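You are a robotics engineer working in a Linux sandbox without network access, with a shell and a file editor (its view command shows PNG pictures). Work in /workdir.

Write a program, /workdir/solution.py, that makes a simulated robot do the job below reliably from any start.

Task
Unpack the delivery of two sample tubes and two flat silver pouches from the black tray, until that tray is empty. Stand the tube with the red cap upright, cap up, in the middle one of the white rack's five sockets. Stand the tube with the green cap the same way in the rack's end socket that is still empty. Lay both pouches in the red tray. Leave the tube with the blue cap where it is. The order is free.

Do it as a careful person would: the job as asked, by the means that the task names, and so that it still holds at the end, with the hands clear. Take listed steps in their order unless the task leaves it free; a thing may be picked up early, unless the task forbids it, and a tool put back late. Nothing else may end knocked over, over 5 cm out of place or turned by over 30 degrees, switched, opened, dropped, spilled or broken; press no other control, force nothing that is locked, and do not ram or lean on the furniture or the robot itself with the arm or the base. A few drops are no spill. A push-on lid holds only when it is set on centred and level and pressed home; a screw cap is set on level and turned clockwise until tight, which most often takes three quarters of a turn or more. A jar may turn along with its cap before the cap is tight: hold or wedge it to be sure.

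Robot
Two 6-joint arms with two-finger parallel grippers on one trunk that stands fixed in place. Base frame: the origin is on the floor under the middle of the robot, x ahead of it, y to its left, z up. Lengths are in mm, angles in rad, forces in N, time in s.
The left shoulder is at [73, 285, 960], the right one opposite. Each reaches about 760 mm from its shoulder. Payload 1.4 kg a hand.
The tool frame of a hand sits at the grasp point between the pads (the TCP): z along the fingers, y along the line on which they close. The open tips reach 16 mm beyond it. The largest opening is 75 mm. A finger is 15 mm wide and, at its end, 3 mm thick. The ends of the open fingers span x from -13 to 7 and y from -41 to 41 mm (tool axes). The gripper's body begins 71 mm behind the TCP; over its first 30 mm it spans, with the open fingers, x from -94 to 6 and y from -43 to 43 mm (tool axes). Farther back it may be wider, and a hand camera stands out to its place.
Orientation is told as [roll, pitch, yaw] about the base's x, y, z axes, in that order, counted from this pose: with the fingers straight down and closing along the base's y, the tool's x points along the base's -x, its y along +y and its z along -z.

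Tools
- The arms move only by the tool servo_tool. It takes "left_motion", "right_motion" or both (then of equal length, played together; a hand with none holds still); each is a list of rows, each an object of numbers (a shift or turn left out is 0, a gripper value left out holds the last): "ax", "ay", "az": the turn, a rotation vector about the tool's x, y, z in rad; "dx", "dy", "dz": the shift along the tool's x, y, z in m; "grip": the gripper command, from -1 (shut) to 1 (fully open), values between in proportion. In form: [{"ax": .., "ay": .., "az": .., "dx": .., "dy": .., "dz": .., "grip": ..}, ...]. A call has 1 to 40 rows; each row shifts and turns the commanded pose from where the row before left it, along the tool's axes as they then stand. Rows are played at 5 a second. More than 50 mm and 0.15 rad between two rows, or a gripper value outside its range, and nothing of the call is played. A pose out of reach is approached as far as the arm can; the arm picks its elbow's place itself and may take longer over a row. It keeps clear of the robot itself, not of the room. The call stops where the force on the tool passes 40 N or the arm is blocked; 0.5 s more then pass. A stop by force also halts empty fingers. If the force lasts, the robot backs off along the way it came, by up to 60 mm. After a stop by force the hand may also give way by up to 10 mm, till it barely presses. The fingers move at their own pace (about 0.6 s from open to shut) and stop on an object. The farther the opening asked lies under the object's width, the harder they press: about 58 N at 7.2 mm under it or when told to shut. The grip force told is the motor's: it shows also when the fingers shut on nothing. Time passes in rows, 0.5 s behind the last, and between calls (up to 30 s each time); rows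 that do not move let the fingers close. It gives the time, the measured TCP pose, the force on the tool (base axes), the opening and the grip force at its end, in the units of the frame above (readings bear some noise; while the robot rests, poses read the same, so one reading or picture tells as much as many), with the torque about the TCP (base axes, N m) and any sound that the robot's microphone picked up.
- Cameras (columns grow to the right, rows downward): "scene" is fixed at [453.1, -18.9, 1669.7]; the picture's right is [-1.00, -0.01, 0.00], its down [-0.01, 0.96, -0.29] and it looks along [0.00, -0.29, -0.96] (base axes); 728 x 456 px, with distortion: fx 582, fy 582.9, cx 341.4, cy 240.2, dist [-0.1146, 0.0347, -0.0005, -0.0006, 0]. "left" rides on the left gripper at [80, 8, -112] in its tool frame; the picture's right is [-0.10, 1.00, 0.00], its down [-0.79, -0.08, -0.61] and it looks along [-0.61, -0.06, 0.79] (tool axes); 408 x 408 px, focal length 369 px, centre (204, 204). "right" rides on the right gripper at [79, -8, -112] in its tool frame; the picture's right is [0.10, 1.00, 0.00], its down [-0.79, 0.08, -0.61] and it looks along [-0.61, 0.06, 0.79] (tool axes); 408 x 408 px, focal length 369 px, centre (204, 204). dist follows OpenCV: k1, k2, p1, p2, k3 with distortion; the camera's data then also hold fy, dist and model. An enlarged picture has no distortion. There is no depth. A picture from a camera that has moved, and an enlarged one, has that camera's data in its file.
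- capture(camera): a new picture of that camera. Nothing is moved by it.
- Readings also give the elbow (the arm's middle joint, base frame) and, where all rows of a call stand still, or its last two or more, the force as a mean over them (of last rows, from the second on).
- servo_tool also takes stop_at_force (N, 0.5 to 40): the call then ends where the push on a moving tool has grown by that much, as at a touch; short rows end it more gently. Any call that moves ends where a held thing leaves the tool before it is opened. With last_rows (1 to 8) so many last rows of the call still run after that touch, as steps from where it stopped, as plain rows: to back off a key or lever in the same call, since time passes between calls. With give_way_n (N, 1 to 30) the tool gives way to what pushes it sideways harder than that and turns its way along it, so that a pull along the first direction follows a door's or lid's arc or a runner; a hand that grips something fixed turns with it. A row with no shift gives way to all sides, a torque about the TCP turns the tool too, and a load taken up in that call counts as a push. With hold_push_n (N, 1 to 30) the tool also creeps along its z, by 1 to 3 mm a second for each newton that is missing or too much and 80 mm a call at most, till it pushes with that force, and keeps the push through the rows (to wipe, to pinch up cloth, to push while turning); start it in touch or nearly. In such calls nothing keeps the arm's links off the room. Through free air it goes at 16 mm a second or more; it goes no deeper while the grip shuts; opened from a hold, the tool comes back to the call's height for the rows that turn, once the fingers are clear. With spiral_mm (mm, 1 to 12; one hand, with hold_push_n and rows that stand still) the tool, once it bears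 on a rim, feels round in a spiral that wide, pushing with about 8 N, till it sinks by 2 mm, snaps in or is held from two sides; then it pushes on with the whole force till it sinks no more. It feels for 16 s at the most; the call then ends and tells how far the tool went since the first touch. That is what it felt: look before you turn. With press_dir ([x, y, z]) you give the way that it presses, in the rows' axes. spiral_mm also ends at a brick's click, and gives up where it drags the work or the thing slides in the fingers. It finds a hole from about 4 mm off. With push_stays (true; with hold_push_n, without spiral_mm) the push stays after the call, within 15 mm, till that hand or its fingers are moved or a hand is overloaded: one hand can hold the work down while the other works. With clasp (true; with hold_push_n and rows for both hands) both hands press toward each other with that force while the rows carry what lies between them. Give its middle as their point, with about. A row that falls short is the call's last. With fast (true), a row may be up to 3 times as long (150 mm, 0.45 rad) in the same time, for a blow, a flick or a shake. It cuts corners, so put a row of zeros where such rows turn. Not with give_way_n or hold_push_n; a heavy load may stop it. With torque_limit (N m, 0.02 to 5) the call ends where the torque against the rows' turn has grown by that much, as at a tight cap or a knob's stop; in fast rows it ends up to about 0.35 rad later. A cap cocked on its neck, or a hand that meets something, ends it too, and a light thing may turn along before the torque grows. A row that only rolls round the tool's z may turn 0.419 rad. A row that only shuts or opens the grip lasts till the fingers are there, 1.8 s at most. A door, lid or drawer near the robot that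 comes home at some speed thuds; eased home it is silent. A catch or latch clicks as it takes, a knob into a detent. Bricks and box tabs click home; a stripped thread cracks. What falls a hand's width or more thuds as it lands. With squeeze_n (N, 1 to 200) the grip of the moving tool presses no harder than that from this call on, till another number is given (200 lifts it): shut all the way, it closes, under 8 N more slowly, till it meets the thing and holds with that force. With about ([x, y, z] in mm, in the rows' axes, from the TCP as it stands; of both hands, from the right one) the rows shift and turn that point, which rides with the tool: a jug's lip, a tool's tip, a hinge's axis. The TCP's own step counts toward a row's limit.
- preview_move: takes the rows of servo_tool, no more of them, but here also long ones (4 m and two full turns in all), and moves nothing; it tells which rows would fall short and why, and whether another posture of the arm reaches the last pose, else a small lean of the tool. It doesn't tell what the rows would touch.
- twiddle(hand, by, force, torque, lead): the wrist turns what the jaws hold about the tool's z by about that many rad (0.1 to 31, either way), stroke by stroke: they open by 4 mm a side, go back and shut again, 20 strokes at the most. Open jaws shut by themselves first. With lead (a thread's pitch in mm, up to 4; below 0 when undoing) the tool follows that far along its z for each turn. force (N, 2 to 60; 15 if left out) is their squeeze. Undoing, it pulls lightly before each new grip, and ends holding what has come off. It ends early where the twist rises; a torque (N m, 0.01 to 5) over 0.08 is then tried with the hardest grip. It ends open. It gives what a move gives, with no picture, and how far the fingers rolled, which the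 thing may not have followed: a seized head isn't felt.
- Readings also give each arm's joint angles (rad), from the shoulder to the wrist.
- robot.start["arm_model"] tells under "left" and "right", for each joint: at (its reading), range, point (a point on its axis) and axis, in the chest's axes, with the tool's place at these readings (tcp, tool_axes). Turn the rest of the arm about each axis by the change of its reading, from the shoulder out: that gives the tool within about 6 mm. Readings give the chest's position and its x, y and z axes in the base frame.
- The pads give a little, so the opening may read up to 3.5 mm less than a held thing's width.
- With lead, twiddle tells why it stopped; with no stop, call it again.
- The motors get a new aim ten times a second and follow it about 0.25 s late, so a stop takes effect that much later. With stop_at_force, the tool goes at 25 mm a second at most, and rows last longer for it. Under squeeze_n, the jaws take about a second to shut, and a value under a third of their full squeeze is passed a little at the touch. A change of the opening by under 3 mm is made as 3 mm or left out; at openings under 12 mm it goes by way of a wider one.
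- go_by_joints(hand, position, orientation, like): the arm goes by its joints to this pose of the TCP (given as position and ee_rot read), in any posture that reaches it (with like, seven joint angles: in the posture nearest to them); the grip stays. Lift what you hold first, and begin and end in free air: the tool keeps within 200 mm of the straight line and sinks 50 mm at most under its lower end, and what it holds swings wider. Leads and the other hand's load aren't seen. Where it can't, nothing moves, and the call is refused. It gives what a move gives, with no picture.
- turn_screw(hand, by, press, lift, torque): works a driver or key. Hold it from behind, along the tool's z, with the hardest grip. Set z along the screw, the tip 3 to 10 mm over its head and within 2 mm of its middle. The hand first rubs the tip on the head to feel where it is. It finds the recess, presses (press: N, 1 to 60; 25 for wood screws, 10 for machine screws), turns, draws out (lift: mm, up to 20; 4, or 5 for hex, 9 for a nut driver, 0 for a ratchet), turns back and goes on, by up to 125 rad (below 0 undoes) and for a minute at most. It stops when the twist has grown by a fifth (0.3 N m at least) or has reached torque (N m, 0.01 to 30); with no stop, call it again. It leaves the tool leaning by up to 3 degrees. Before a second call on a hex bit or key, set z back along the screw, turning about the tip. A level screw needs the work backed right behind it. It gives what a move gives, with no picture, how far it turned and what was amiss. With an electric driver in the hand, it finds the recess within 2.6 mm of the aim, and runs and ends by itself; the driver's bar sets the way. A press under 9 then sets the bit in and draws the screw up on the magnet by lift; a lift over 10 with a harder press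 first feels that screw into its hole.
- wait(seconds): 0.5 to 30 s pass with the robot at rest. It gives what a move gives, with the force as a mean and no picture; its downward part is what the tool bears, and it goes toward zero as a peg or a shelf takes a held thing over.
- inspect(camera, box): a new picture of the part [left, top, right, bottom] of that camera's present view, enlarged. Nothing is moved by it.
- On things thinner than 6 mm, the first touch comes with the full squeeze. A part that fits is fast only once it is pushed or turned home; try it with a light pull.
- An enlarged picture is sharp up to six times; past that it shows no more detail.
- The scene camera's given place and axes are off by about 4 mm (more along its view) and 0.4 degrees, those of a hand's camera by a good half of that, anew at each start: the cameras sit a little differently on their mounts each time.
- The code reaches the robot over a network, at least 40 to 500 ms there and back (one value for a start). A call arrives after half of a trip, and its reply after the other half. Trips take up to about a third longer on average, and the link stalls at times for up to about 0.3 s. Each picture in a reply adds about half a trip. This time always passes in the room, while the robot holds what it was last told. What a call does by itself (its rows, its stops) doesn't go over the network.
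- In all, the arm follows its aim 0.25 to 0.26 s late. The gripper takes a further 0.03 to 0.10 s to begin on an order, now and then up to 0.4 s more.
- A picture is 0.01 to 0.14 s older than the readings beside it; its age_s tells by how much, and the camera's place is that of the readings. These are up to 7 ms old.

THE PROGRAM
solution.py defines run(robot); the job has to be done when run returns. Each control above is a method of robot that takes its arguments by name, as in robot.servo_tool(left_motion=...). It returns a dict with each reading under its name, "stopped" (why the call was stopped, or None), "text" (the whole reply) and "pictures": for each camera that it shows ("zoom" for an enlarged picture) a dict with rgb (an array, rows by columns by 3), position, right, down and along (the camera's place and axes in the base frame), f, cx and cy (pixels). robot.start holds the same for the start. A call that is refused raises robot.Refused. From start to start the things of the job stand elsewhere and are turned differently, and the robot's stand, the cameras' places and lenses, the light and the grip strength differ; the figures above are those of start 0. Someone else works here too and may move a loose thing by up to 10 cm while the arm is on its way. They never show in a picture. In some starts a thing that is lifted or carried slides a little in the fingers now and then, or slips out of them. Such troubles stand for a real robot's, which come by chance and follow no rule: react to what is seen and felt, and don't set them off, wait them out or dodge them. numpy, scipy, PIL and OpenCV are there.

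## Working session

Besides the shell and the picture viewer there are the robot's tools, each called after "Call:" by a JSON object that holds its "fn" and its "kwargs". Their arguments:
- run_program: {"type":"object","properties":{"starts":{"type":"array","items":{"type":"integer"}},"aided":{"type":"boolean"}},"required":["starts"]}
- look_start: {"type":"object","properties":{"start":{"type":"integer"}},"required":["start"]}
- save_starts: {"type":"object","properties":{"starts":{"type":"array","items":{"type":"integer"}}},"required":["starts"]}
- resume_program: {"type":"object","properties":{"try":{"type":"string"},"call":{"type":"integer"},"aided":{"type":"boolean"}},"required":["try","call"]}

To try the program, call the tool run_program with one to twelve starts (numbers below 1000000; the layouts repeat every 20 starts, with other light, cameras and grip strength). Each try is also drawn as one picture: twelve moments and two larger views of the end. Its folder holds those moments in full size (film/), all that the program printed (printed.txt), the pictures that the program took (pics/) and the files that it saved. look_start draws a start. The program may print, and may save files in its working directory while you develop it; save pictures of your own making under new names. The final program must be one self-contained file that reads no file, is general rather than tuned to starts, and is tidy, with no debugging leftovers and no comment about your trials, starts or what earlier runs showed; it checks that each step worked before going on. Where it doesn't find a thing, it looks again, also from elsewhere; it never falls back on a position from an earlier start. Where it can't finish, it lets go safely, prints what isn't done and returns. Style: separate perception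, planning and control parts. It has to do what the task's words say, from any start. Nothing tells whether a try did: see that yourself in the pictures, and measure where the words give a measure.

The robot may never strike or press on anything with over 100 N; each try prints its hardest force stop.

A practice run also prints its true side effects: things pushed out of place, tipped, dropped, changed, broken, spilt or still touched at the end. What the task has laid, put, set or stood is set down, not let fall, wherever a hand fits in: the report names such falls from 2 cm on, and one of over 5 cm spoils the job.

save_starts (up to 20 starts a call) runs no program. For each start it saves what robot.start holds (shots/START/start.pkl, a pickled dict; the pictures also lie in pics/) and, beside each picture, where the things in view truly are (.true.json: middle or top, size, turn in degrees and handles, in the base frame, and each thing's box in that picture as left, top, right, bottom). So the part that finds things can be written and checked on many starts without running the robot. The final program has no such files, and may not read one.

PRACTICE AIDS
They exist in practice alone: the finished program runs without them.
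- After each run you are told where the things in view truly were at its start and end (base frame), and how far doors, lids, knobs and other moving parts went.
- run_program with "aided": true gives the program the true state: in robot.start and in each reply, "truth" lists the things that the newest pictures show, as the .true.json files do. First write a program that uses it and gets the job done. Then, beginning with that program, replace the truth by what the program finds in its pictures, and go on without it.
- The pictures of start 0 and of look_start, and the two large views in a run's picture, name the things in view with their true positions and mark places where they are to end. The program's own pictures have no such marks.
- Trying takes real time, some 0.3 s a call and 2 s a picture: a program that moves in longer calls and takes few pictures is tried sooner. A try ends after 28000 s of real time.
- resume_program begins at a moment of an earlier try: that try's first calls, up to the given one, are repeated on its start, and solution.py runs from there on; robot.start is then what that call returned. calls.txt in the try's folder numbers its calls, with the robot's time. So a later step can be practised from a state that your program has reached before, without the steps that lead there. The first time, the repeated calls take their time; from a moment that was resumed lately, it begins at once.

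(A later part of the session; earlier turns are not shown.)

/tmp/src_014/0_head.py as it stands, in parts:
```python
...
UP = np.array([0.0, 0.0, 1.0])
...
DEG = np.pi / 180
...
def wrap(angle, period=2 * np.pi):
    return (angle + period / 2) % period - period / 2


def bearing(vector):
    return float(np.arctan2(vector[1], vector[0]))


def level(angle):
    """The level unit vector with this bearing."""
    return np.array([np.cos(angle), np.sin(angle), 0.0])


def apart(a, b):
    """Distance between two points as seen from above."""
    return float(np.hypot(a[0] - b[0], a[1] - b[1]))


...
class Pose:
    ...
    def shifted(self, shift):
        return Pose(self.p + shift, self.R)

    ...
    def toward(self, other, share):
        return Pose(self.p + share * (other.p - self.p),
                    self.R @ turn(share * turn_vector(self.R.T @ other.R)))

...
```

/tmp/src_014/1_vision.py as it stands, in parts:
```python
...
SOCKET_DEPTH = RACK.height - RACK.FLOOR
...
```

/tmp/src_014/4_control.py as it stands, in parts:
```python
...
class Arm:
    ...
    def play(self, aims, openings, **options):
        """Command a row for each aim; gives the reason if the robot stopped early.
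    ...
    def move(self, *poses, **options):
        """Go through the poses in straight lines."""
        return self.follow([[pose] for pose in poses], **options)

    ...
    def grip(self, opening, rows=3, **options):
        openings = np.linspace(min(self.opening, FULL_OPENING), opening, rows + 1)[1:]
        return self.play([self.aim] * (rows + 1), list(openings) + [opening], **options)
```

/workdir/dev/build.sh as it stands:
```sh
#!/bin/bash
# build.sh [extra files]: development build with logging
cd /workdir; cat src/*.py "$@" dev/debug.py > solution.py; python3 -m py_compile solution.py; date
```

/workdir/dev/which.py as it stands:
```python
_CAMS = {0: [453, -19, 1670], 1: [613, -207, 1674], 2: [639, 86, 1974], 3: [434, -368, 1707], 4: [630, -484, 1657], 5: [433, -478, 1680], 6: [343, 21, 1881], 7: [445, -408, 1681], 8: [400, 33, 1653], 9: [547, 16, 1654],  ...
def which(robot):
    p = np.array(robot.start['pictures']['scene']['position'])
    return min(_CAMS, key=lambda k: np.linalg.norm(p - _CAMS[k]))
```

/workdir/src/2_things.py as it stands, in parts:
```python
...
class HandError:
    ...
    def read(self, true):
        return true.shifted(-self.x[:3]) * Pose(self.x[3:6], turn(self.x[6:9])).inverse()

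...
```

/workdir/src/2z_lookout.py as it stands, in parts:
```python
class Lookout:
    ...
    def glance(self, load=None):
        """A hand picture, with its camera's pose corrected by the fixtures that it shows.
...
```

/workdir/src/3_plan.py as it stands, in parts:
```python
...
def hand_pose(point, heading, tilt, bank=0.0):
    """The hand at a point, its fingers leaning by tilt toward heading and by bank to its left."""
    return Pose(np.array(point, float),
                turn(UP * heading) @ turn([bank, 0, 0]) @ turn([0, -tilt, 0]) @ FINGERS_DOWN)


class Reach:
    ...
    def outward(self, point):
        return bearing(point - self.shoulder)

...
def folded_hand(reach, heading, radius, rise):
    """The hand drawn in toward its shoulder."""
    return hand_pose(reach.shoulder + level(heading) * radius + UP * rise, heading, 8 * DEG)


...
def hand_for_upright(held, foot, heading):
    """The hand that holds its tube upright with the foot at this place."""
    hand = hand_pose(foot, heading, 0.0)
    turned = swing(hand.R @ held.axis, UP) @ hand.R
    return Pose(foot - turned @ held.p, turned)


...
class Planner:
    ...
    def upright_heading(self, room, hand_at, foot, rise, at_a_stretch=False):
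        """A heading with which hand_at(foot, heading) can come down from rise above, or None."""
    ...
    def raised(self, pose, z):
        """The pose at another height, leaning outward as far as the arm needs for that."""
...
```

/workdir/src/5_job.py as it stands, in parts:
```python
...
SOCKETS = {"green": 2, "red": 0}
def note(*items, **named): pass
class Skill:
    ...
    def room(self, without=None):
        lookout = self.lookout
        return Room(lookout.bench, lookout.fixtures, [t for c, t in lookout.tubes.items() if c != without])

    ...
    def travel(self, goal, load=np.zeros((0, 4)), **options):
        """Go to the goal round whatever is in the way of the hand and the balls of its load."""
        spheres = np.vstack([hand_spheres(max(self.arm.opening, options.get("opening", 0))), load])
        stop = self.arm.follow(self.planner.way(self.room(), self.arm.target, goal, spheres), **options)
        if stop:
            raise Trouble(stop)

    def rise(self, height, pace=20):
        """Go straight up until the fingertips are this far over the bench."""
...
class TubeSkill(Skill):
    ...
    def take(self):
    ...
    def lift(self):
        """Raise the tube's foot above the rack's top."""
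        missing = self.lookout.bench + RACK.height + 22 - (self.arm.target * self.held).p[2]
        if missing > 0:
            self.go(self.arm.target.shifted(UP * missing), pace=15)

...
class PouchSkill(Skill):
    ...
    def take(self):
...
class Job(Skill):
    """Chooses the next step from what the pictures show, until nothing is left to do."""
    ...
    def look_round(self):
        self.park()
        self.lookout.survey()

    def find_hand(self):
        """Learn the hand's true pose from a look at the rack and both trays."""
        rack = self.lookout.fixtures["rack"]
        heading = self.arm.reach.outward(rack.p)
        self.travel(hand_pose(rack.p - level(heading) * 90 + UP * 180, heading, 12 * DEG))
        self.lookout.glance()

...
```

View /tmp/m.png

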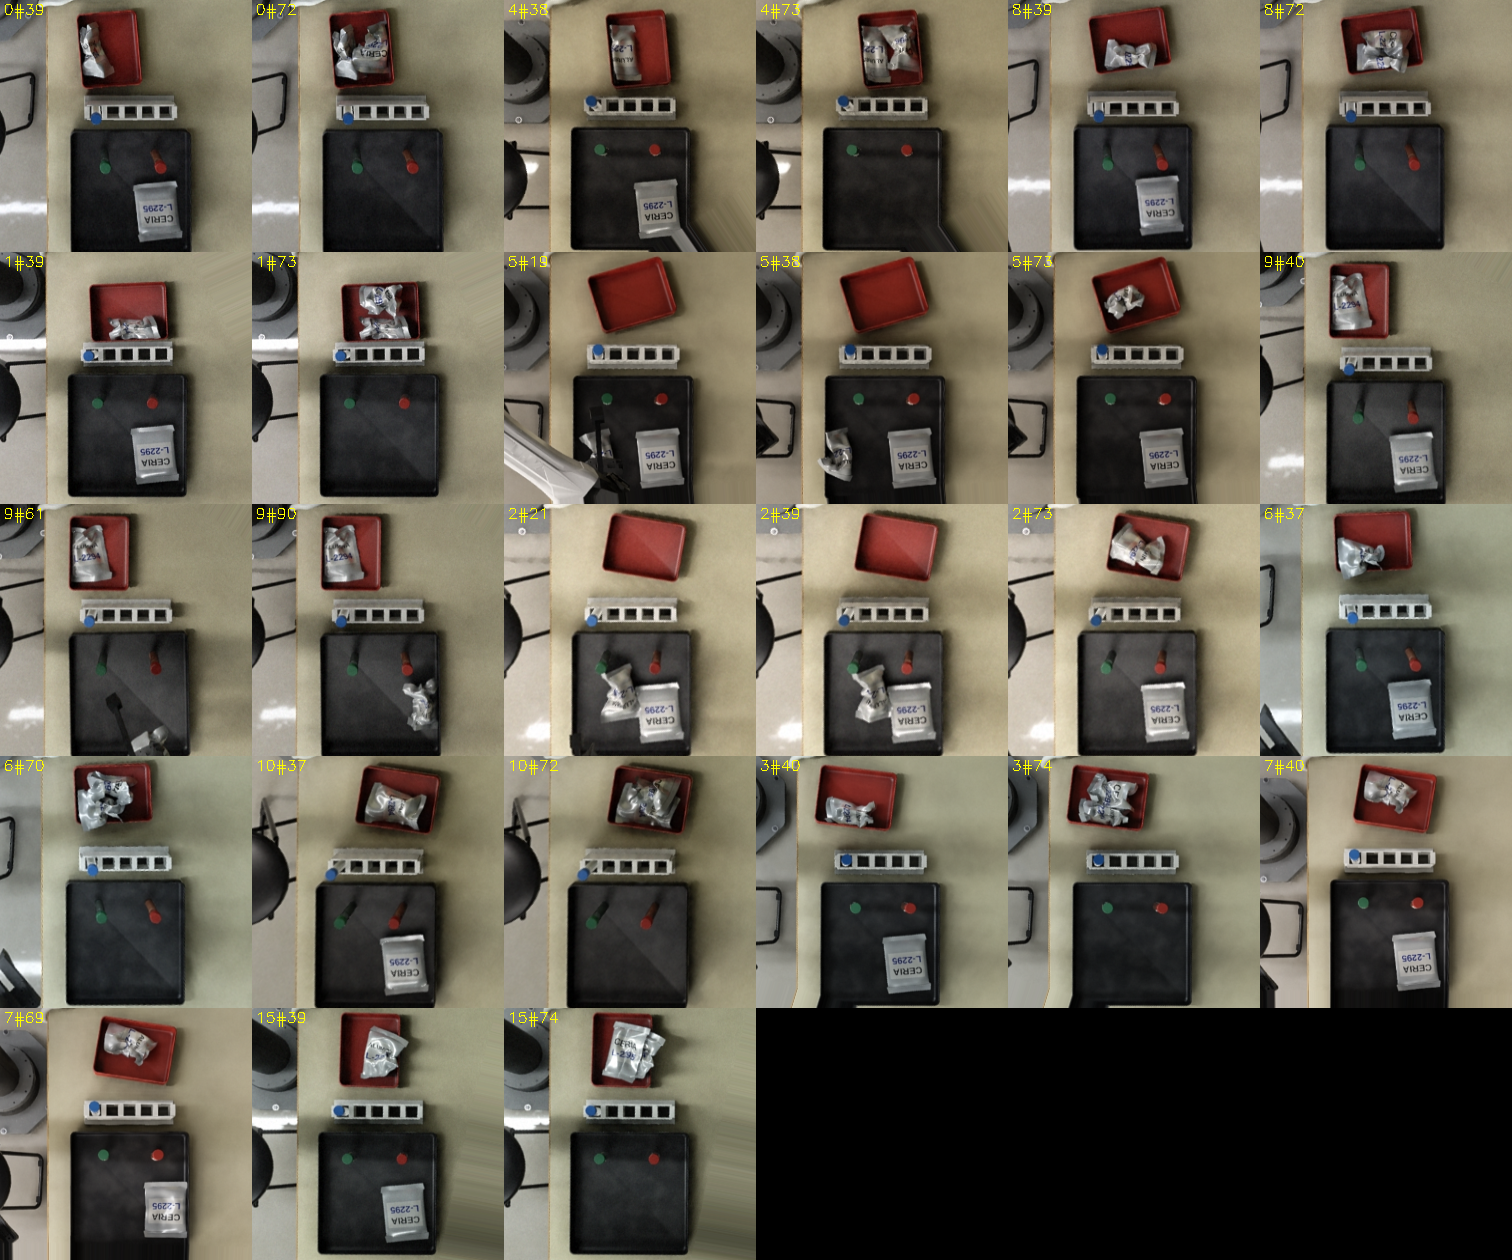

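```bash
cd /workdir; grep -h "glance\|TROUBLE" runs/020_start9/log.txt | tail -12 | sed 's/x=\[.*seen/seen/' | cut -c1-150; grep -h "TRUE tested" runs/020_start[013]/log.txt | cut -c1-90; python3 dev/caps.py 4 0.9 020_start9:50-66:right
cat > dev/p9.py <<'Q'
def run(robot):
    st = which(robot); rng = np.random.default_rng(st)
    job = Job(robot); arm, lk = job.arm, job.lookout; job.robot = robot
    if job.idle.pose.p[1] < 150: job.idle.move(folded_hand(job.idle.reach, -65 * DEG, 240, 90))
    job.look_round(); job.find_hand()
    for sk in job.tasks[:2]:
        try:
            if sk.colour not in lk.tubes: continue
            sk.take()
            socket = lk.socket(SOCKETS[sk.colour]); mouth = socket + UP * SOCKET_DEPTH
            heading = job.planner.upright_heading(sk.room(), lambda foot, h: hand_for_upright(sk.held, foot, h), socket, 55, at_a_stretch=True)
            sk.lift()
            aside = level(heading + np.sign(wrap(bearing(arm.pose.p - mouth) - heading)) * 145 * DEG) * 45
            a, b, c = arm.target, hand_for_upright(sk.held, mouth + UP * 22, heading).shifted(aside), hand_for_upright(sk.held, mouth + UP * 30, heading)
            s = rng.uniform(0.1, 1.25); note('DROP', sk.colour, s)
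            poses = [a.toward(b, u) for u in np.linspace(0, 1, 9)[1:]] + [b.toward(c, u) for u in (.33, .66, 1)]
            k = int(s * 8)
            arm.play([arm.error.read(p) for p in poses], [0 if i < k else 34 for i in range(len(poses))])
            sk.held = None
        except Trouble as t:
            note('TROUBLE', t)
        arm.grip(50); job.rise(140); job.look_round()
    ts = [t for t in robot.truth if t['name'] == 'suspension tube']
    note('TUBES', ts)
    for t in ts:
        p = np.array(t['centre'], float)
        if apart(p, lk.socket(-2)) < 10 or p[2] < 735: continue
        for dh in (0, rng.choice([-45, 45])):
            h = arm.reach.outward(p) + dh * DEG
            pose = job.planner.raised(hand_pose(p - level(h) * 15, h, 8 * DEG), lk.bench + 135)
            if pose is None: continue
            job.travel(pose, opening=75); lk.glance()
Q
dev/build.sh dev/which.py dev/p9.py
```

```text
[12s #5] glance good=True seen={black tray:(1.00, 44), red tray:(0.75, 36), rack:(0.83, 252)}
[18s #7] glance good=True seen={black tray:(1.00, 31), red tray:(0.00, 0), rack:(0.00, 0)}
[52s #19] glance good=False seen={black tray:(0.00, 0), red tray:(0.00, 0), rack:(0.00, 0)}
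[55s #21] glance good=False seen={black tray:(0.00, 0), red tray:(0.00, 0), rack:(0.00, 0)}
[122s #42] glance good=True seen={black tray:(1.00, 43), red tray:(0.00, 0), rack:(0.00, 0)}
[167s #55] glance good=False seen={black tray:(0.00, 0), red tray:(0.00, 0), rack:(0.00, 0)}
[169s #57] glance good=False seen={black tray:(0.00, 0), red tray:(0.00, 15), rack:(0.00, 0)}
[169s #57] TROUBLE the red tray isn't where it stood
[191s #64] glance good=False seen={black tray:(0.00, 0), red tray:(0.00, 0), rack:(0.00, 0)}
[194s #66] glance good=False seen={black tray:(0.00, 0), red tray:(0.00, 15), rack:(0.00, 0)}
[194s #66] TROUBLE the red tray isn't where it stood
[82s #36]       TRUE tested tray (491.00, -152.00, 755.00) size (180.00, 140.00, 30.00) ya
[91s #36]       TRUE tested tray (543.00, -149.00, 755.00) size (180.00, 140.00, 30.00) ya
[89s #37]       TRUE tested tray (482.00, -146.00, 755.00) size (180.00, 140.00, 30.00) ya
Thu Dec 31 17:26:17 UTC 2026
```

View /tmp/m.png

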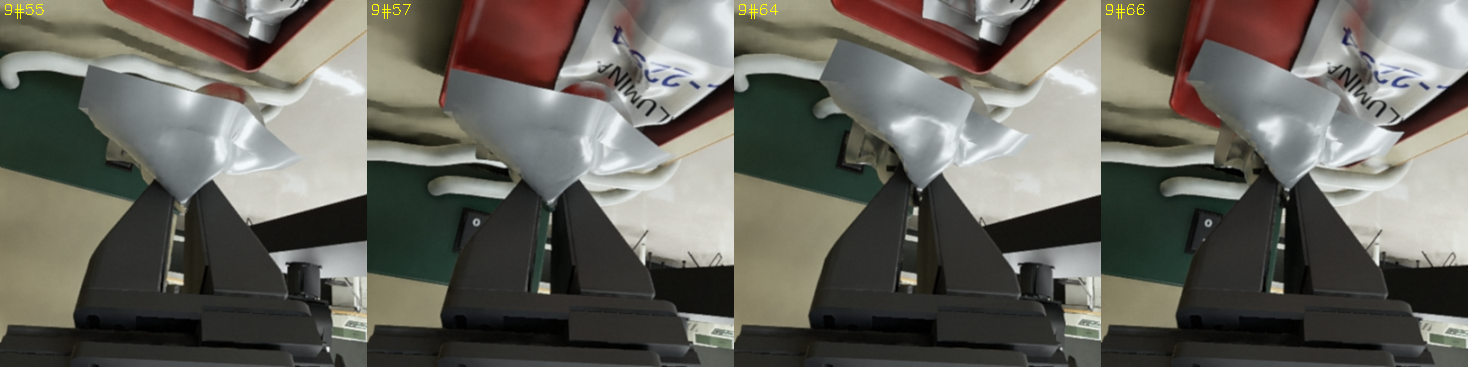

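Call:
{"fn": "run_program", "kwargs": {"starts": [0,1,2,3,4,5,6,7,8,9,10,15], "aided": true}}

```text
start 0: the program ran to its end; ended at 74 s after 39 calls; force stops 0; side effects: none; picture: runs/021_start0/film.png
truly, at the start (base frame, mm): suspension tube middle [600.0, -410.0, 786.0], turned 0.0 degrees; tube rack third socket top [540.0, -300.0, 745.0], turned 0.0 degrees; suspension tube middle [480.0, -410.0, 786.0], turned 0.0 degrees; tube rack fifth socket top [620.0, -300.0, 745.0], turned 0.0 degrees; sample pouch middle [475.0, -550.0, 750.0]; tested tray middle [508.0, -150.0, 755.0], turned 94.0 degrees; sample pouch middle [605.0, -550.0, 750.0]; particle sizer power switch middle [485.0, 60.0, 820.0], turned to 7.0 degrees (shut -7.0, open 7.0); suspension tube middle [460.0, -300.0, 787.0], turned 0.0 degrees; waste hose middle [405.0, 66.0, 641.0]; tube rack middle [540.0, -300.0, 760.0], turned 0.0 degrees; accessory tray middle [540.0, -500.0, 754.0], turned 0.0 degrees; supply hose middle [382.0, 175.0, 609.0]
truly, at the end (base frame, mm): suspension tube middle [559.0, -374.0, 786.0], turned -27.0 degrees; tube rack third socket top [540.0, -300.0, 745.0], turned 0.0 degrees; suspension tube middle [546.0, -305.0, 791.0], turned -4.0 degrees; tube rack fifth socket top [620.0, -300.0, 745.0], turned 0.0 degrees; sample pouch middle [475.0, -550.0, 750.0]; tested tray middle [508.0, -150.0, 755.0], turned 94.0 degrees; sample pouch middle [605.0, -550.0, 750.0]; suspension tube middle [460.0, -300.0, 787.0], turned 0.0 degrees; tube rack middle [540.0, -300.0, 760.0], turned 0.0 degrees; accessory tray middle [540.0, -500.0, 754.0], turned 0.0 degrees; particle sizer power switch middle [485.0, 60.0, 820.0], turned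 to 7.0 degrees (shut -7.0, open 7.0); waste hose middle [405.0, 66.0, 641.0]
truly, parts that move: particle sizer power switch turns from -7 (shut) to 7 (open) degrees: 7 at the start, 7 to 7 on the way, 7 at the end

start 1: the program ran to its end; ended at 88 s after 43 calls; force stops 0; side effects: none; picture: runs/021_start1/film.png
truly, at the start (base frame, mm): suspension tube middle [600.0, -360.0, 786.0], turned 0.0 degrees; tube rack third socket top [540.0, -250.0, 745.0], turned 0.0 degrees; suspension tube middle [480.0, -360.0, 786.0], turned 0.0 degrees; tube rack fifth socket top [620.0, -250.0, 745.0], turned 0.0 degrees; sample pouch middle [475.0, -500.0, 750.0]; tested tray middle [543.0, -127.0, 755.0], turned 5.0 degrees; sample pouch middle [605.0, -500.0, 750.0]; suspension tube middle [460.0, -250.0, 787.0], turned 0.0 degrees; accessory tray middle [540.0, -450.0, 754.0], turned 0.0 degrees; particle sizer power switch middle [485.0, 110.0, 820.0], turned to 7.0 degrees (shut -7.0, open 7.0); tube rack middle [540.0, -250.0, 760.0], turned 0.0 degrees; waste hose middle [405.0, 116.0, 641.0]; supply hose middle [382.0, 225.0, 609.0]; computer mouse middle [620.0, -730.0, 759.0], turned -70.0 degrees; particle sizer bath lid middle [521.0, 238.0, 1197.0], turned to -0.0 degrees (shut 0.0, open 95.0)
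truly, at the end (base frame, mm): suspension tube middle [540.0, -287.0, 751.0], turned -92.0 degrees; tube rack third socket top [540.0, -247.0, 745.0], turned -1.0 degrees; suspension tube middle [502.0, -324.0, 755.0], turned -89.0 degrees; tube rack fifth socket top [620.0, -249.0, 745.0], turned -1.0 degrees; sample pouch middle [475.0, -500.0, 749.0]; tested tray middle [543.0, -127.0, 755.0], turned 5.0 degrees; sample pouch middle [605.0, -501.0, 750.0]; suspension tube middle [460.0, -248.0, 787.0], turned -1.0 degrees; tube rack middle [540.0, -247.0, 760.0], turned -1.0 degrees; accessory tray middle [540.0, -451.0, 754.0], turned 0.0 degrees; particle sizer power switch middle [485.0, 110.0, 820.0], turned to 7.0 degrees (shut -7.0, open 7.0); waste hose middle [405.0, 116.0, 641.0]; particle sizer bath lid middle [521.0, 238.0, 1197.0], turned to -0.0 degrees (shut 0.0, open 95.0)
truly, parts that move: particle sizer power switch turns from -7 (shut) to 7 (open) degrees: 7 at the start, 7 to 7 on the way, 7 at the end; particle sizer bath lid turns from 0 (shut) to 95 (open) degrees: -0 at the start, -0 to -0 on the way, -0 at the end

start 2: the program ran to its end; ended at 73 s after 39 calls; force stops 0; side effects: none; picture: runs/021_start2/film.png
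truly, at the start (base frame, mm): suspension tube middle [550.0, -410.0, 786.0], turned 0.0 degrees; tube rack third socket top [490.0, -300.0, 745.0], turned 0.0 degrees; suspension tube middle [430.0, -410.0, 786.0], turned 0.0 degrees; tube rack fifth socket top [570.0, -300.0, 745.0], turned 0.0 degrees; sample pouch middle [425.0, -550.0, 750.0]; tested tray middle [520.0, -143.0, 755.0], turned -10.0 degrees; sample pouch middle [555.0, -550.0, 750.0]; particle sizer power switch middle [435.0, 60.0, 820.0], turned to 7.0 degrees (shut -7.0, open 7.0); suspension tube middle [410.0, -300.0, 787.0], turned 0.0 degrees; waste hose middle [355.0, 66.0, 641.0]; accessory tray middle [490.0, -500.0, 754.0], turned 0.0 degrees; tube rack middle [490.0, -300.0, 760.0], turned 0.0 degrees; supply hose middle [332.0, 175.0, 609.0]; particle sizer bath lid middle [471.0, 188.0, 1197.0], turned to -0.0 degrees (shut 0.0, open 95.0)
truly, at the end (base frame, mm): suspension tube middle [491.0, -365.0, 786.0], turned 11.0 degrees; tube rack third socket top [490.0, -300.0, 745.0], turned 0.0 degrees; suspension tube middle [449.0, -431.0, 755.0], turned -20.0 degrees; tube rack fifth socket top [570.0, -300.0, 745.0], turned 0.0 degrees; sample pouch middle [425.0, -550.0, 750.0]; tested tray middle [520.0, -143.0, 755.0], turned -10.0 degrees; sample pouch middle [555.0, -550.0, 750.0]; suspension tube middle [410.0, -300.0, 787.0], turned 0.0 degrees; accessory tray middle [490.0, -500.0, 754.0], turned 0.0 degrees; tube rack middle [490.0, -300.0, 760.0], turned 0.0 degrees; particle sizer power switch middle [435.0, 60.0, 820.0], turned to 7.0 degrees (shut -7.0, open 7.0); particle sizer bath lid middle [471.0, 188.0, 1197.0], turned to -0.0 degrees (shut 0.0, open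 95.0); computer mouse middle [570.0, -780.0, 759.0], turned -70.0 degrees; waste hose middle [355.0, 66.0, 641.0]; supply hose middle [332.0, 175.0, 609.0]
truly, parts that move: particle sizer power switch turns from -7 (shut) to 7 (open) degrees: 7 at the start, 7 to 7 on the way, 7 at the end; particle sizer bath lid turns from 0 (shut) to 95 (open) degrees: -0 at the start, -0 to -0 on the way, -0 at the end

start 3: the program ran to its end; ended at 74 s after 39 calls; force stops 0; side effects: none; picture: runs/021_start3/film.png
truly, at the start (base frame, mm): suspension tube middle [600.0, -410.0, 786.0], turned 0.0 degrees; tube rack third socket top [540.0, -300.0, 745.0], turned 0.0 degrees; suspension tube middle [480.0, -410.0, 786.0], turned 0.0 degrees; tube rack fifth socket top [620.0, -300.0, 745.0], turned 0.0 degrees; sample pouch middle [475.0, -550.0, 750.0]; tested tray middle [484.0, -137.0, 755.0], turned 174.0 degrees; sample pouch middle [605.0, -550.0, 750.0]; particle sizer drain key middle [402.0, 105.0, 925.0], slid to -0.0 (shut 0.0, open 3.0); particle sizer power switch middle [485.0, 60.0, 820.0], turned to 7.0 degrees (shut -7.0, open 7.0); suspension tube middle [460.0, -300.0, 787.0], turned 0.0 degrees; tube rack middle [540.0, -300.0, 760.0], turned 0.0 degrees; waste hose middle [405.0, 66.0, 641.0]; accessory tray middle [540.0, -500.0, 754.0], turned 0.0 degrees; supply hose middle [382.0, 175.0, 609.0]
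truly, at the end (base frame, mm): suspension tube middle [578.0, -392.0, 786.0], turned 4.0 degrees; tube rack third socket top [540.0, -300.0, 745.0], turned 0.0 degrees; suspension tube middle [498.0, -398.0, 786.0], turned 2.0 degrees; tube rack fifth socket top [620.0, -300.0, 745.0], turned 0.0 degrees; sample pouch middle [475.0, -550.0, 750.0]; tested tray middle [484.0, -137.0, 755.0], turned 174.0 degrees; sample pouch middle [605.0, -550.0, 750.0]; suspension tube middle [460.0, -300.0, 787.0], turned 0.0 degrees; tube rack middle [540.0, -300.0, 760.0], turned 0.0 degrees; accessory tray middle [540.0, -500.0, 754.0], turned 0.0 degrees; particle sizer drain key middle [402.0, 105.0, 925.0], slid to -0.0 (shut 0.0, open 3.0); particle sizer power switch middle [485.0, 60.0, 820.0], turned to 7.0 degrees (shut -7.0, open 7.0); computer mouse middle [620.0, -780.0, 759.0], turned -70.0 degrees; waste hose middle [405.0, 66.0, 641.0]
truly, parts that move: particle sizer drain key slides from 0 (shut) to 3 (open) mm: -0 at the start, -0 to -0 on the way, -0 at the end; particle sizer power switch turns from -7 (shut) to 7 (open) degrees: 7 at the start, 7 to 7 on the way, 7 at the end

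start 4: the program ran to its end; ended at 87 s after 39 calls; force stops 0; side effects: none; picture: runs/021_start4/film.png
truly, at the start (base frame, mm): suspension tube middle [600.0, -410.0, 786.0], turned 0.0 degrees; tube rack third socket top [540.0, -300.0, 745.0], turned 0.0 degrees; suspension tube middle [480.0, -410.0, 786.0], turned 0.0 degrees; tube rack fifth socket top [620.0, -300.0, 745.0], turned 0.0 degrees; sample pouch middle [475.0, -550.0, 750.0]; tested tray middle [558.0, -160.0, 755.0], turned -85.0 degrees; sample pouch middle [605.0, -550.0, 750.0]; suspension tube middle [460.0, -300.0, 787.0], turned 0.0 degrees; particle sizer power switch middle [485.0, 60.0, 820.0], turned to 7.0 degrees (shut -7.0, open 7.0); tube rack middle [540.0, -300.0, 760.0], turned 0.0 degrees; waste hose middle [405.0, 66.0, 641.0]; accessory tray middle [540.0, -500.0, 754.0], turned 0.0 degrees; supply hose middle [382.0, 175.0, 609.0]; particle sizer bath lid middle [521.0, 188.0, 1197.0], turned to -0.0 degrees (shut 0.0, open 95.0)
truly, at the end (base frame, mm): suspension tube middle [484.0, -444.0, 755.0], turned 116.0 degrees; suspension tube middle [663.0, -340.0, 751.0], turned 90.0 degrees; tube rack fifth socket top [620.0, -299.0, 745.0], turned 0.0 degrees; sample pouch middle [475.0, -550.0, 750.0]; tested tray middle [558.0, -160.0, 755.0], turned -85.0 degrees; sample pouch middle [605.0, -551.0, 750.0]; tube rack middle [540.0, -299.0, 760.0], turned 0.0 degrees; suspension tube middle [460.0, -300.0, 787.0], turned 0.0 degrees; accessory tray middle [540.0, -501.0, 754.0], turned 0.0 degrees; particle sizer power switch middle [485.0, 60.0, 820.0], turned to 7.0 degrees (shut -7.0, open 7.0); particle sizer bath lid middle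 [521.0, 188.0, 1197.0], turned to -0.0 degrees (shut 0.0, open 95.0); waste hose middle [405.0, 66.0, 641.0]
truly, parts that move: particle sizer power switch turns from -7 (shut) to 7 (open) degrees: 7 at the start, 7 to 7 on the way, 7 at the end; particle sizer bath lid turns from 0 (shut) to 95 (open) degrees: -0 at the start, -0 to -0 on the way, -0 at the end

start 5: the program ran to its end; ended at 68 s after 39 calls; force stops 0; side effects: none; picture: runs/021_start5/film.png
truly, at the start (base frame, mm): suspension tube middle [550.0, -410.0, 786.0], turned 0.0 degrees; tube rack third socket top [490.0, -300.0, 745.0], turned 0.0 degrees; suspension tube middle [430.0, -410.0, 786.0], turned 0.0 degrees; tube rack fifth socket top [570.0, -300.0, 745.0], turned 0.0 degrees; sample pouch middle [425.0, -550.0, 750.0]; tested tray middle [487.0, -155.0, 755.0], turned -163.0 degrees; sample pouch middle [555.0, -550.0, 750.0]; particle sizer drain key middle [352.0, 105.0, 925.0], slid to -0.0 (shut 0.0, open 3.0); particle sizer power switch middle [435.0, 60.0, 820.0], turned to 7.0 degrees (shut -7.0, open 7.0); suspension tube middle [410.0, -300.0, 787.0], turned 0.0 degrees; accessory tray middle [490.0, -500.0, 754.0], turned 0.0 degrees; tube rack middle [490.0, -300.0, 760.0], turned 0.0 degrees; waste hose middle [355.0, 66.0, 641.0]; supply hose middle [332.0, 175.0, 609.0]
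truly, at the end (base frame, mm): suspension tube middle [454.0, -346.0, 784.0], turned 13.0 degrees; tube rack third socket top [490.0, -299.0, 745.0], turned 0.0 degrees; suspension tube middle [567.0, -338.0, 751.0], turned 90.0 degrees; tube rack fifth socket top [570.0, -299.0, 745.0], turned 0.0 degrees; sample pouch middle [425.0, -550.0, 750.0]; tested tray middle [487.0, -155.0, 755.0], turned -163.0 degrees; sample pouch middle [555.0, -550.0, 750.0]; tube rack middle [490.0, -299.0, 760.0], turned 0.0 degrees; suspension tube middle [410.0, -300.0, 787.0], turned 0.0 degrees; accessory tray middle [490.0, -501.0, 754.0], turned 0.0 degrees; particle sizer drain key middle [352.0, 105.0, 925.0], slid to -0.0 (shut 0.0, open 3.0); particle sizer power switch middle [435.0, 60.0, 820.0], turned to 7.0 degrees (shut -7.0, open 7.0); waste hose middle [355.0, 66.0, 641.0]; supply hose middle [332.0, 175.0, 609.0]
truly, parts that move: particle sizer drain key slides from 0 (shut) to 3 (open) mm: -0 at the start, -0 to -0 on the way, -0 at the end; particle sizer power switch turns from -7 (shut) to 7 (open) degrees: 7 at the start, 7 to 7 on the way, 7 at the end

start 6: the program ran to its end; ended at 63 s after 38 calls; force stops 0; side effects: none; picture: runs/021_start6/film.png
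truly, at the start (base frame, mm): suspension tube middle [550.0, -460.0, 786.0], turned 0.0 degrees; tube rack third socket top [490.0, -350.0, 745.0], turned 0.0 degrees; suspension tube middle [430.0, -460.0, 786.0], turned 0.0 degrees; tube rack fifth socket top [570.0, -350.0, 745.0], turned 0.0 degrees; sample pouch middle [425.0, -600.0, 750.0]; tested tray middle [461.0, -185.0, 755.0], turned -178.0 degrees; sample pouch middle [555.0, -600.0, 750.0]; particle sizer cell door middle [369.0, 372.0, 962.0], turned to -0.0 degrees (shut 0.0, open 100.0); suspension tube middle [410.0, -350.0, 787.0], turned 0.0 degrees; particle sizer run key middle [352.0, 96.0, 925.0], slid to -0.0 (shut 0.0, open 3.0); tube rack middle [490.0, -350.0, 760.0], turned 0.0 degrees; particle sizer bath lid middle [471.0, 138.0, 1197.0], turned to -0.0 degrees (shut 0.0, open 95.0); particle sizer drain key middle [352.0, 55.0, 925.0], slid to -0.0 (shut 0.0, open 3.0); accessory tray middle [490.0, -550.0, 754.0], turned 0.0 degrees; particle sizer power switch middle [435.0, 10.0, 820.0], turned to 7.0 degrees (shut -7.0, open 7.0)
truly, at the end (base frame, mm): suspension tube middle [385.0, -505.0, 756.0], turned 32.0 degrees; tube rack third socket top [490.0, -350.0, 745.0], turned 0.0 degrees; suspension tube middle [499.0, -494.0, 755.0], turned 162.0 degrees; tube rack fifth socket top [570.0, -350.0, 745.0], turned 0.0 degrees; sample pouch middle [424.0, -600.0, 749.0]; tested tray middle [461.0, -185.0, 755.0], turned -178.0 degrees; sample pouch middle [555.0, -600.0, 750.0]; particle sizer cell door middle [369.0, 372.0, 962.0], turned to -0.0 degrees (shut 0.0, open 100.0); accessory tray middle [490.0, -550.0, 754.0], turned 0.0 degrees; tube rack middle [490.0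, -350.0, 760.0], turned 0.0 degrees; suspension tube middle [410.0, -350.0, 787.0], turned 0.0 degrees; particle sizer run key middle [352.0, 96.0, 925.0], slid to -0.0 (shut 0.0, open 3.0); particle sizer bath lid middle [471.0, 138.0, 1197.0], turned to -0.0 degrees (shut 0.0, open 95.0); particle sizer drain key middle [352.0, 55.0, 925.0], slid to -0.0 (shut 0.0, open 3.0); computer mouse middle [570.0, -830.0, 759.0], turned -70.0 degrees; particle sizer power switch middle [435.0, 10.0, 820.0], turned to 7.0 degrees (shut -7.0, open 7.0)
truly, parts that move: particle sizer cell door turns from 0 (shut) to 100 (open) degrees: -0 at the start, -0 to -0 on the way, -0 at the end; particle sizer run key slides from 0 (shut) to 3 (open) mm: -0 at the start, -0 to -0 on the way, -0 at the end; particle sizer bath lid turns from 0 (shut) to 95 (open) degrees: -0 at the start, -0 to -0 on the way, -0 at the end; particle sizer drain key slides from 0 (shut) to 3 (open) mm: -0 at the start, -0 to -0 on the way, -0 at the end; particle sizer power switch turns from -7 (shut) to 7 (open) degrees: 7 at the start, 7 to 7 on the way, 7 at the end

start 7: the program ran to its end; ended at 81 s after 39 calls; force stops 0; side effects: none; picture: runs/021_start7/film.png
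truly, at the start (base frame, mm): suspension tube middle [550.0, -360.0, 786.0], turned 0.0 degrees; tube rack third socket top [490.0, -250.0, 745.0], turned 0.0 degrees; suspension tube middle [430.0, -360.0, 786.0], turned 0.0 degrees; tube rack fifth socket top [570.0, -250.0, 745.0], turned 0.0 degrees; sample pouch middle [425.0, -500.0, 750.0]; tested tray middle [502.0, -102.0, 755.0], turned -9.0 degrees; sample pouch middle [555.0, -500.0, 750.0]; suspension tube middle [410.0, -250.0, 787.0], turned 0.0 degrees; particle sizer power switch middle [435.0, 110.0, 820.0], turned to 7.0 degrees (shut -7.0, open 7.0); tube rack middle [490.0, -250.0, 760.0], turned 0.0 degrees; accessory tray middle [490.0, -450.0, 754.0], turned 0.0 degrees; waste hose middle [355.0, 116.0, 641.0]; supply hose middle [332.0, 225.0, 609.0]
truly, at the end (base frame, mm): suspension tube middle [471.0, -337.0, 768.0], turned 56.0 degrees; tube rack third socket top [490.0, -248.0, 745.0], turned 2.0 degrees; suspension tube middle [601.0, -273.0, 756.0], turned -73.0 degrees; tube rack fifth socket top [570.0, -245.0, 745.0], turned 2.0 degrees; sample pouch middle [425.0, -500.0, 750.0]; tested tray middle [502.0, -102.0, 755.0], turned -9.0 degrees; sample pouch middle [555.0, -500.0, 750.0]; tube rack middle [490.0, -248.0, 760.0], turned 2.0 degrees; suspension tube middle [410.0, -250.0, 787.0], turned 2.0 degrees; accessory tray middle [490.0, -451.0, 754.0], turned 0.0 degrees; particle sizer power switch middle [435.0, 110.0, 820.0], turned to 7.0 degrees (shut -7.0, open 7.0); waste hose middle [355.0, 116.0, 641.0]
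truly, parts that move: particle sizer power switch turns from -7 (shut) to 7 (open) degrees: 7 at the start, 7 to 7 on the way, 7 at the end

start 8: the program ran to its end; ended at 68 s after 39 calls; force stops 0; side effects: none; picture: runs/021_start8/film.png
truly, at the start (base frame, mm): suspension tube middle [550.0, -410.0, 786.0], turned 0.0 degrees; tube rack third socket top [490.0, -300.0, 745.0], turned 0.0 degrees; suspension tube middle [430.0, -410.0, 786.0], turned 0.0 degrees; tube rack fifth socket top [570.0, -300.0, 745.0], turned 0.0 degrees; sample pouch middle [425.0, -550.0, 750.0]; tested tray middle [483.0, -139.0, 755.0], turned -171.0 degrees; sample pouch middle [555.0, -550.0, 750.0]; particle sizer power switch middle [435.0, 60.0, 820.0], turned to 7.0 degrees (shut -7.0, open 7.0); suspension tube middle [410.0, -300.0, 787.0], turned 0.0 degrees; tube rack middle [490.0, -300.0, 760.0], turned 0.0 degrees; waste hose middle [355.0, 66.0, 641.0]; accessory tray middle [490.0, -500.0, 754.0], turned 0.0 degrees; supply hose middle [332.0, 175.0, 609.0]
truly, at the end (base frame, mm): suspension tube middle [376.0, -339.0, 751.0], turned -90.0 degrees; tube rack third socket top [490.0, -300.0, 745.0], turned 0.0 degrees; suspension tube middle [469.0, -380.0, 786.0], turned 4.0 degrees; tube rack fifth socket top [570.0, -300.0, 745.0], turned 0.0 degrees; sample pouch middle [425.0, -550.0, 750.0]; tested tray middle [483.0, -139.0, 755.0], turned -171.0 degrees; sample pouch middle [555.0, -550.0, 750.0]; suspension tube middle [410.0, -300.0, 787.0], turned 0.0 degrees; tube rack middle [490.0, -300.0, 760.0], turned 0.0 degrees; accessory tray middle [490.0, -501.0, 754.0], turned 0.0 degrees; particle sizer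 power switch middle [435.0, 60.0, 820.0], turned to 7.0 degrees (shut -7.0, open 7.0); waste hose middle [355.0, 66.0, 641.0]; computer mouse middle [570.0, -780.0, 759.0], turned -70.0 degrees; supply hose middle [332.0, 175.0, 609.0]
truly, parts that move: particle sizer power switch turns from -7 (shut) to 7 (open) degrees: 7 at the start, 7 to 7 on the way, 7 at the end

start 9: the program ran to its end; ended at 72 s after 39 calls; force stops 0; side effects: none; picture: runs/021_start9/film.png
truly, at the start (base frame, mm): suspension tube middle [600.0, -360.0, 786.0], turned 0.0 degrees; tube rack third socket top [540.0, -250.0, 745.0], turned 0.0 degrees; suspension tube middle [480.0, -360.0, 786.0], turned 0.0 degrees; tube rack fifth socket top [620.0, -250.0, 745.0], turned 0.0 degrees; sample pouch middle [475.0, -500.0, 750.0]; tested tray middle [476.0, -104.0, 755.0], turned 90.0 degrees; sample pouch middle [605.0, -500.0, 750.0]; suspension tube middle [460.0, -250.0, 787.0], turned 0.0 degrees; particle sizer power switch middle [485.0, 110.0, 820.0], turned to 7.0 degrees (shut -7.0, open 7.0); tube rack middle [540.0, -250.0, 760.0], turned 0.0 degrees; accessory tray middle [540.0, -450.0, 754.0], turned 0.0 degrees; waste hose middle [405.0, 116.0, 641.0]; particle sizer bath lid middle [521.0, 238.0, 1197.0], turned to -0.0 degrees (shut 0.0, open 95.0); supply hose middle [382.0, 225.0, 609.0]
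truly, at the end (base frame, mm): suspension tube middle [488.0, -348.0, 755.0], turned -76.0 degrees; tube rack third socket top [540.0, -247.0, 745.0], turned 1.0 degrees; suspension tube middle [592.0, -297.0, 782.0], turned 13.0 degrees; tube rack fifth socket top [620.0, -245.0, 745.0], turned 1.0 degrees; sample pouch middle [475.0, -500.0, 750.0]; tested tray middle [476.0, -104.0, 755.0], turned 90.0 degrees; sample pouch middle [605.0, -500.0, 750.0]; tube rack middle [540.0, -247.0, 760.0], turned 1.0 degrees; suspension tube middle [460.0, -249.0, 787.0], turned 1.0 degrees; accessory tray middle [540.0, -451.0, 754.0], turned 0.0 degrees; particle sizer power switch middle [485.0, 110.0, 820.0], turned to 7.0 degrees (shut -7.0, open 7.0); particle sizer bath lid middle [521.0, 238.0, 1197.0], turned to -0.0 degrees (shut 0.0, open 95.0); waste hose middle [405.0, 116.0, 641.0]; computer mouse middle [620.0, -730.0, 759.0], turned -70.0 degrees
truly, parts that move: particle sizer power switch turns from -7 (shut) to 7 (open) degrees: 7 at the start, 7 to 7 on the way, 7 at the end; particle sizer bath lid turns from 0 (shut) to 95 (open) degrees: -0 at the start, -0 to -0 on the way, -0 at the end

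start 10: the program ran to its end; ended at 49 s after 25 calls; force stops 0; side effects: none; picture: runs/021_start10/film.png
truly, at the start (base frame, mm): suspension tube middle [550.0, -460.0, 786.0], turned 0.0 degrees; tube rack third socket top [490.0, -350.0, 745.0], turned 0.0 degrees; suspension tube middle [430.0, -460.0, 786.0], turned 0.0 degrees; tube rack fifth socket top [570.0, -350.0, 745.0], turned 0.0 degrees; sample pouch middle [425.0, -600.0, 750.0]; tested tray middle [539.0, -194.0, 755.0], turned -8.0 degrees; sample pouch middle [555.0, -600.0, 750.0]; particle sizer cell door middle [369.0, 372.0, 962.0], turned to 0.0 degrees (shut 0.0, open 100.0); suspension tube middle [410.0, -350.0, 787.0], turned 0.0 degrees; tube rack middle [490.0, -350.0, 760.0], turned 0.0 degrees; accessory tray middle [490.0, -550.0, 754.0], turned 0.0 degrees
truly, at the end (base frame, mm): suspension tube middle [596.0, -500.0, 755.0], turned -150.0 degrees; tube rack third socket top [490.0, -350.0, 745.0], turned 0.0 degrees; suspension tube middle [560.0, -449.0, 755.0], turned 119.0 degrees; tube rack fifth socket top [570.0, -350.0, 745.0], turned 0.0 degrees; sample pouch middle [425.0, -600.0, 750.0]; tested tray middle [539.0, -194.0, 755.0], turned -8.0 degrees; sample pouch middle [555.0, -600.0, 750.0]; tube rack middle [490.0, -350.0, 760.0], turned 0.0 degrees; particle sizer cell door middle [369.0, 372.0, 962.0], turned to 0.0 degrees (shut 0.0, open 100.0); accessory tray middle [490.0, -550.0, 754.0], turned 0.0 degrees; suspension tube middle [410.0, -350.0, 787.0], turned 0.0 degrees; computer mouse middle [570.0, -830.0, 759.0], turned -70.0 degrees
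truly, parts that move: particle sizer cell door turns from 0 (shut) to 100 (open) degrees: 0 at the start, 0 to 0 on the way, 0 at the end

start 15: the program ran to its end; ended at 70 s after 39 calls; force stops 0; side effects: none; picture: runs/021_start15/film.png
truly, at the start (base frame, mm): suspension tube middle [550.0, -360.0, 786.0], turned 0.0 degrees; tube rack third socket top [490.0, -250.0, 745.0], turned 0.0 degrees; suspension tube middle [430.0, -360.0, 786.0], turned 0.0 degrees; tube rack fifth socket top [570.0, -250.0, 745.0], turned 0.0 degrees; sample pouch middle [425.0, -500.0, 750.0]; tested tray middle [470.0, -100.0, 755.0], turned 89.0 degrees; sample pouch middle [555.0, -500.0, 750.0]; suspension tube middle [410.0, -250.0, 787.0], turned 0.0 degrees; particle sizer power switch middle [435.0, 110.0, 820.0], turned to 7.0 degrees (shut -7.0, open 7.0); accessory tray middle [490.0, -450.0, 754.0], turned 0.0 degrees; tube rack middle [490.0, -250.0, 760.0], turned 0.0 degrees; waste hose middle [355.0, 116.0, 641.0]; supply hose middle [332.0, 225.0, 609.0]; particle sizer bath lid middle [471.0, 238.0, 1197.0], turned to -0.0 degrees (shut 0.0, open 95.0)
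truly, at the end (base frame, mm): tube rack third socket top [490.0, -250.0, 745.0], turned 0.0 degrees; suspension tube middle [630.0, -286.0, 751.0], turned -85.0 degrees; sample pouch middle [425.0, -500.0, 750.0]; tested tray middle [470.0, -100.0, 755.0], turned 89.0 degrees; sample pouch middle [555.0, -500.0, 750.0]; tube rack middle [490.0, -250.0, 760.0], turned 0.0 degrees; suspension tube middle [410.0, -250.0, 787.0], turned 0.0 degrees; accessory tray middle [490.0, -451.0, 754.0], turned 0.0 degrees; particle sizer power switch middle [435.0, 110.0, 820.0], turned to 7.0 degrees (shut -7.0, open 7.0); particle sizer bath lid middle [471.0, 238.0, 1197.0], turned to -0.0 degrees (shut 0.0, open 95.0); waste hose middle [355.0, 116.0, 641.0]; supply hose middle [332.0, 225.0, 609.0]
truly, parts that move: particle sizer power switch turns from -7 (shut) to 7 (open) degrees: 7 at the start, 7 to 7 on the way, 7 at the end; particle sizer bath lid turns from 0 (shut) to 95 (open) degrees: -0 at the start, -0 to -0 on the way, -0 at the end
```

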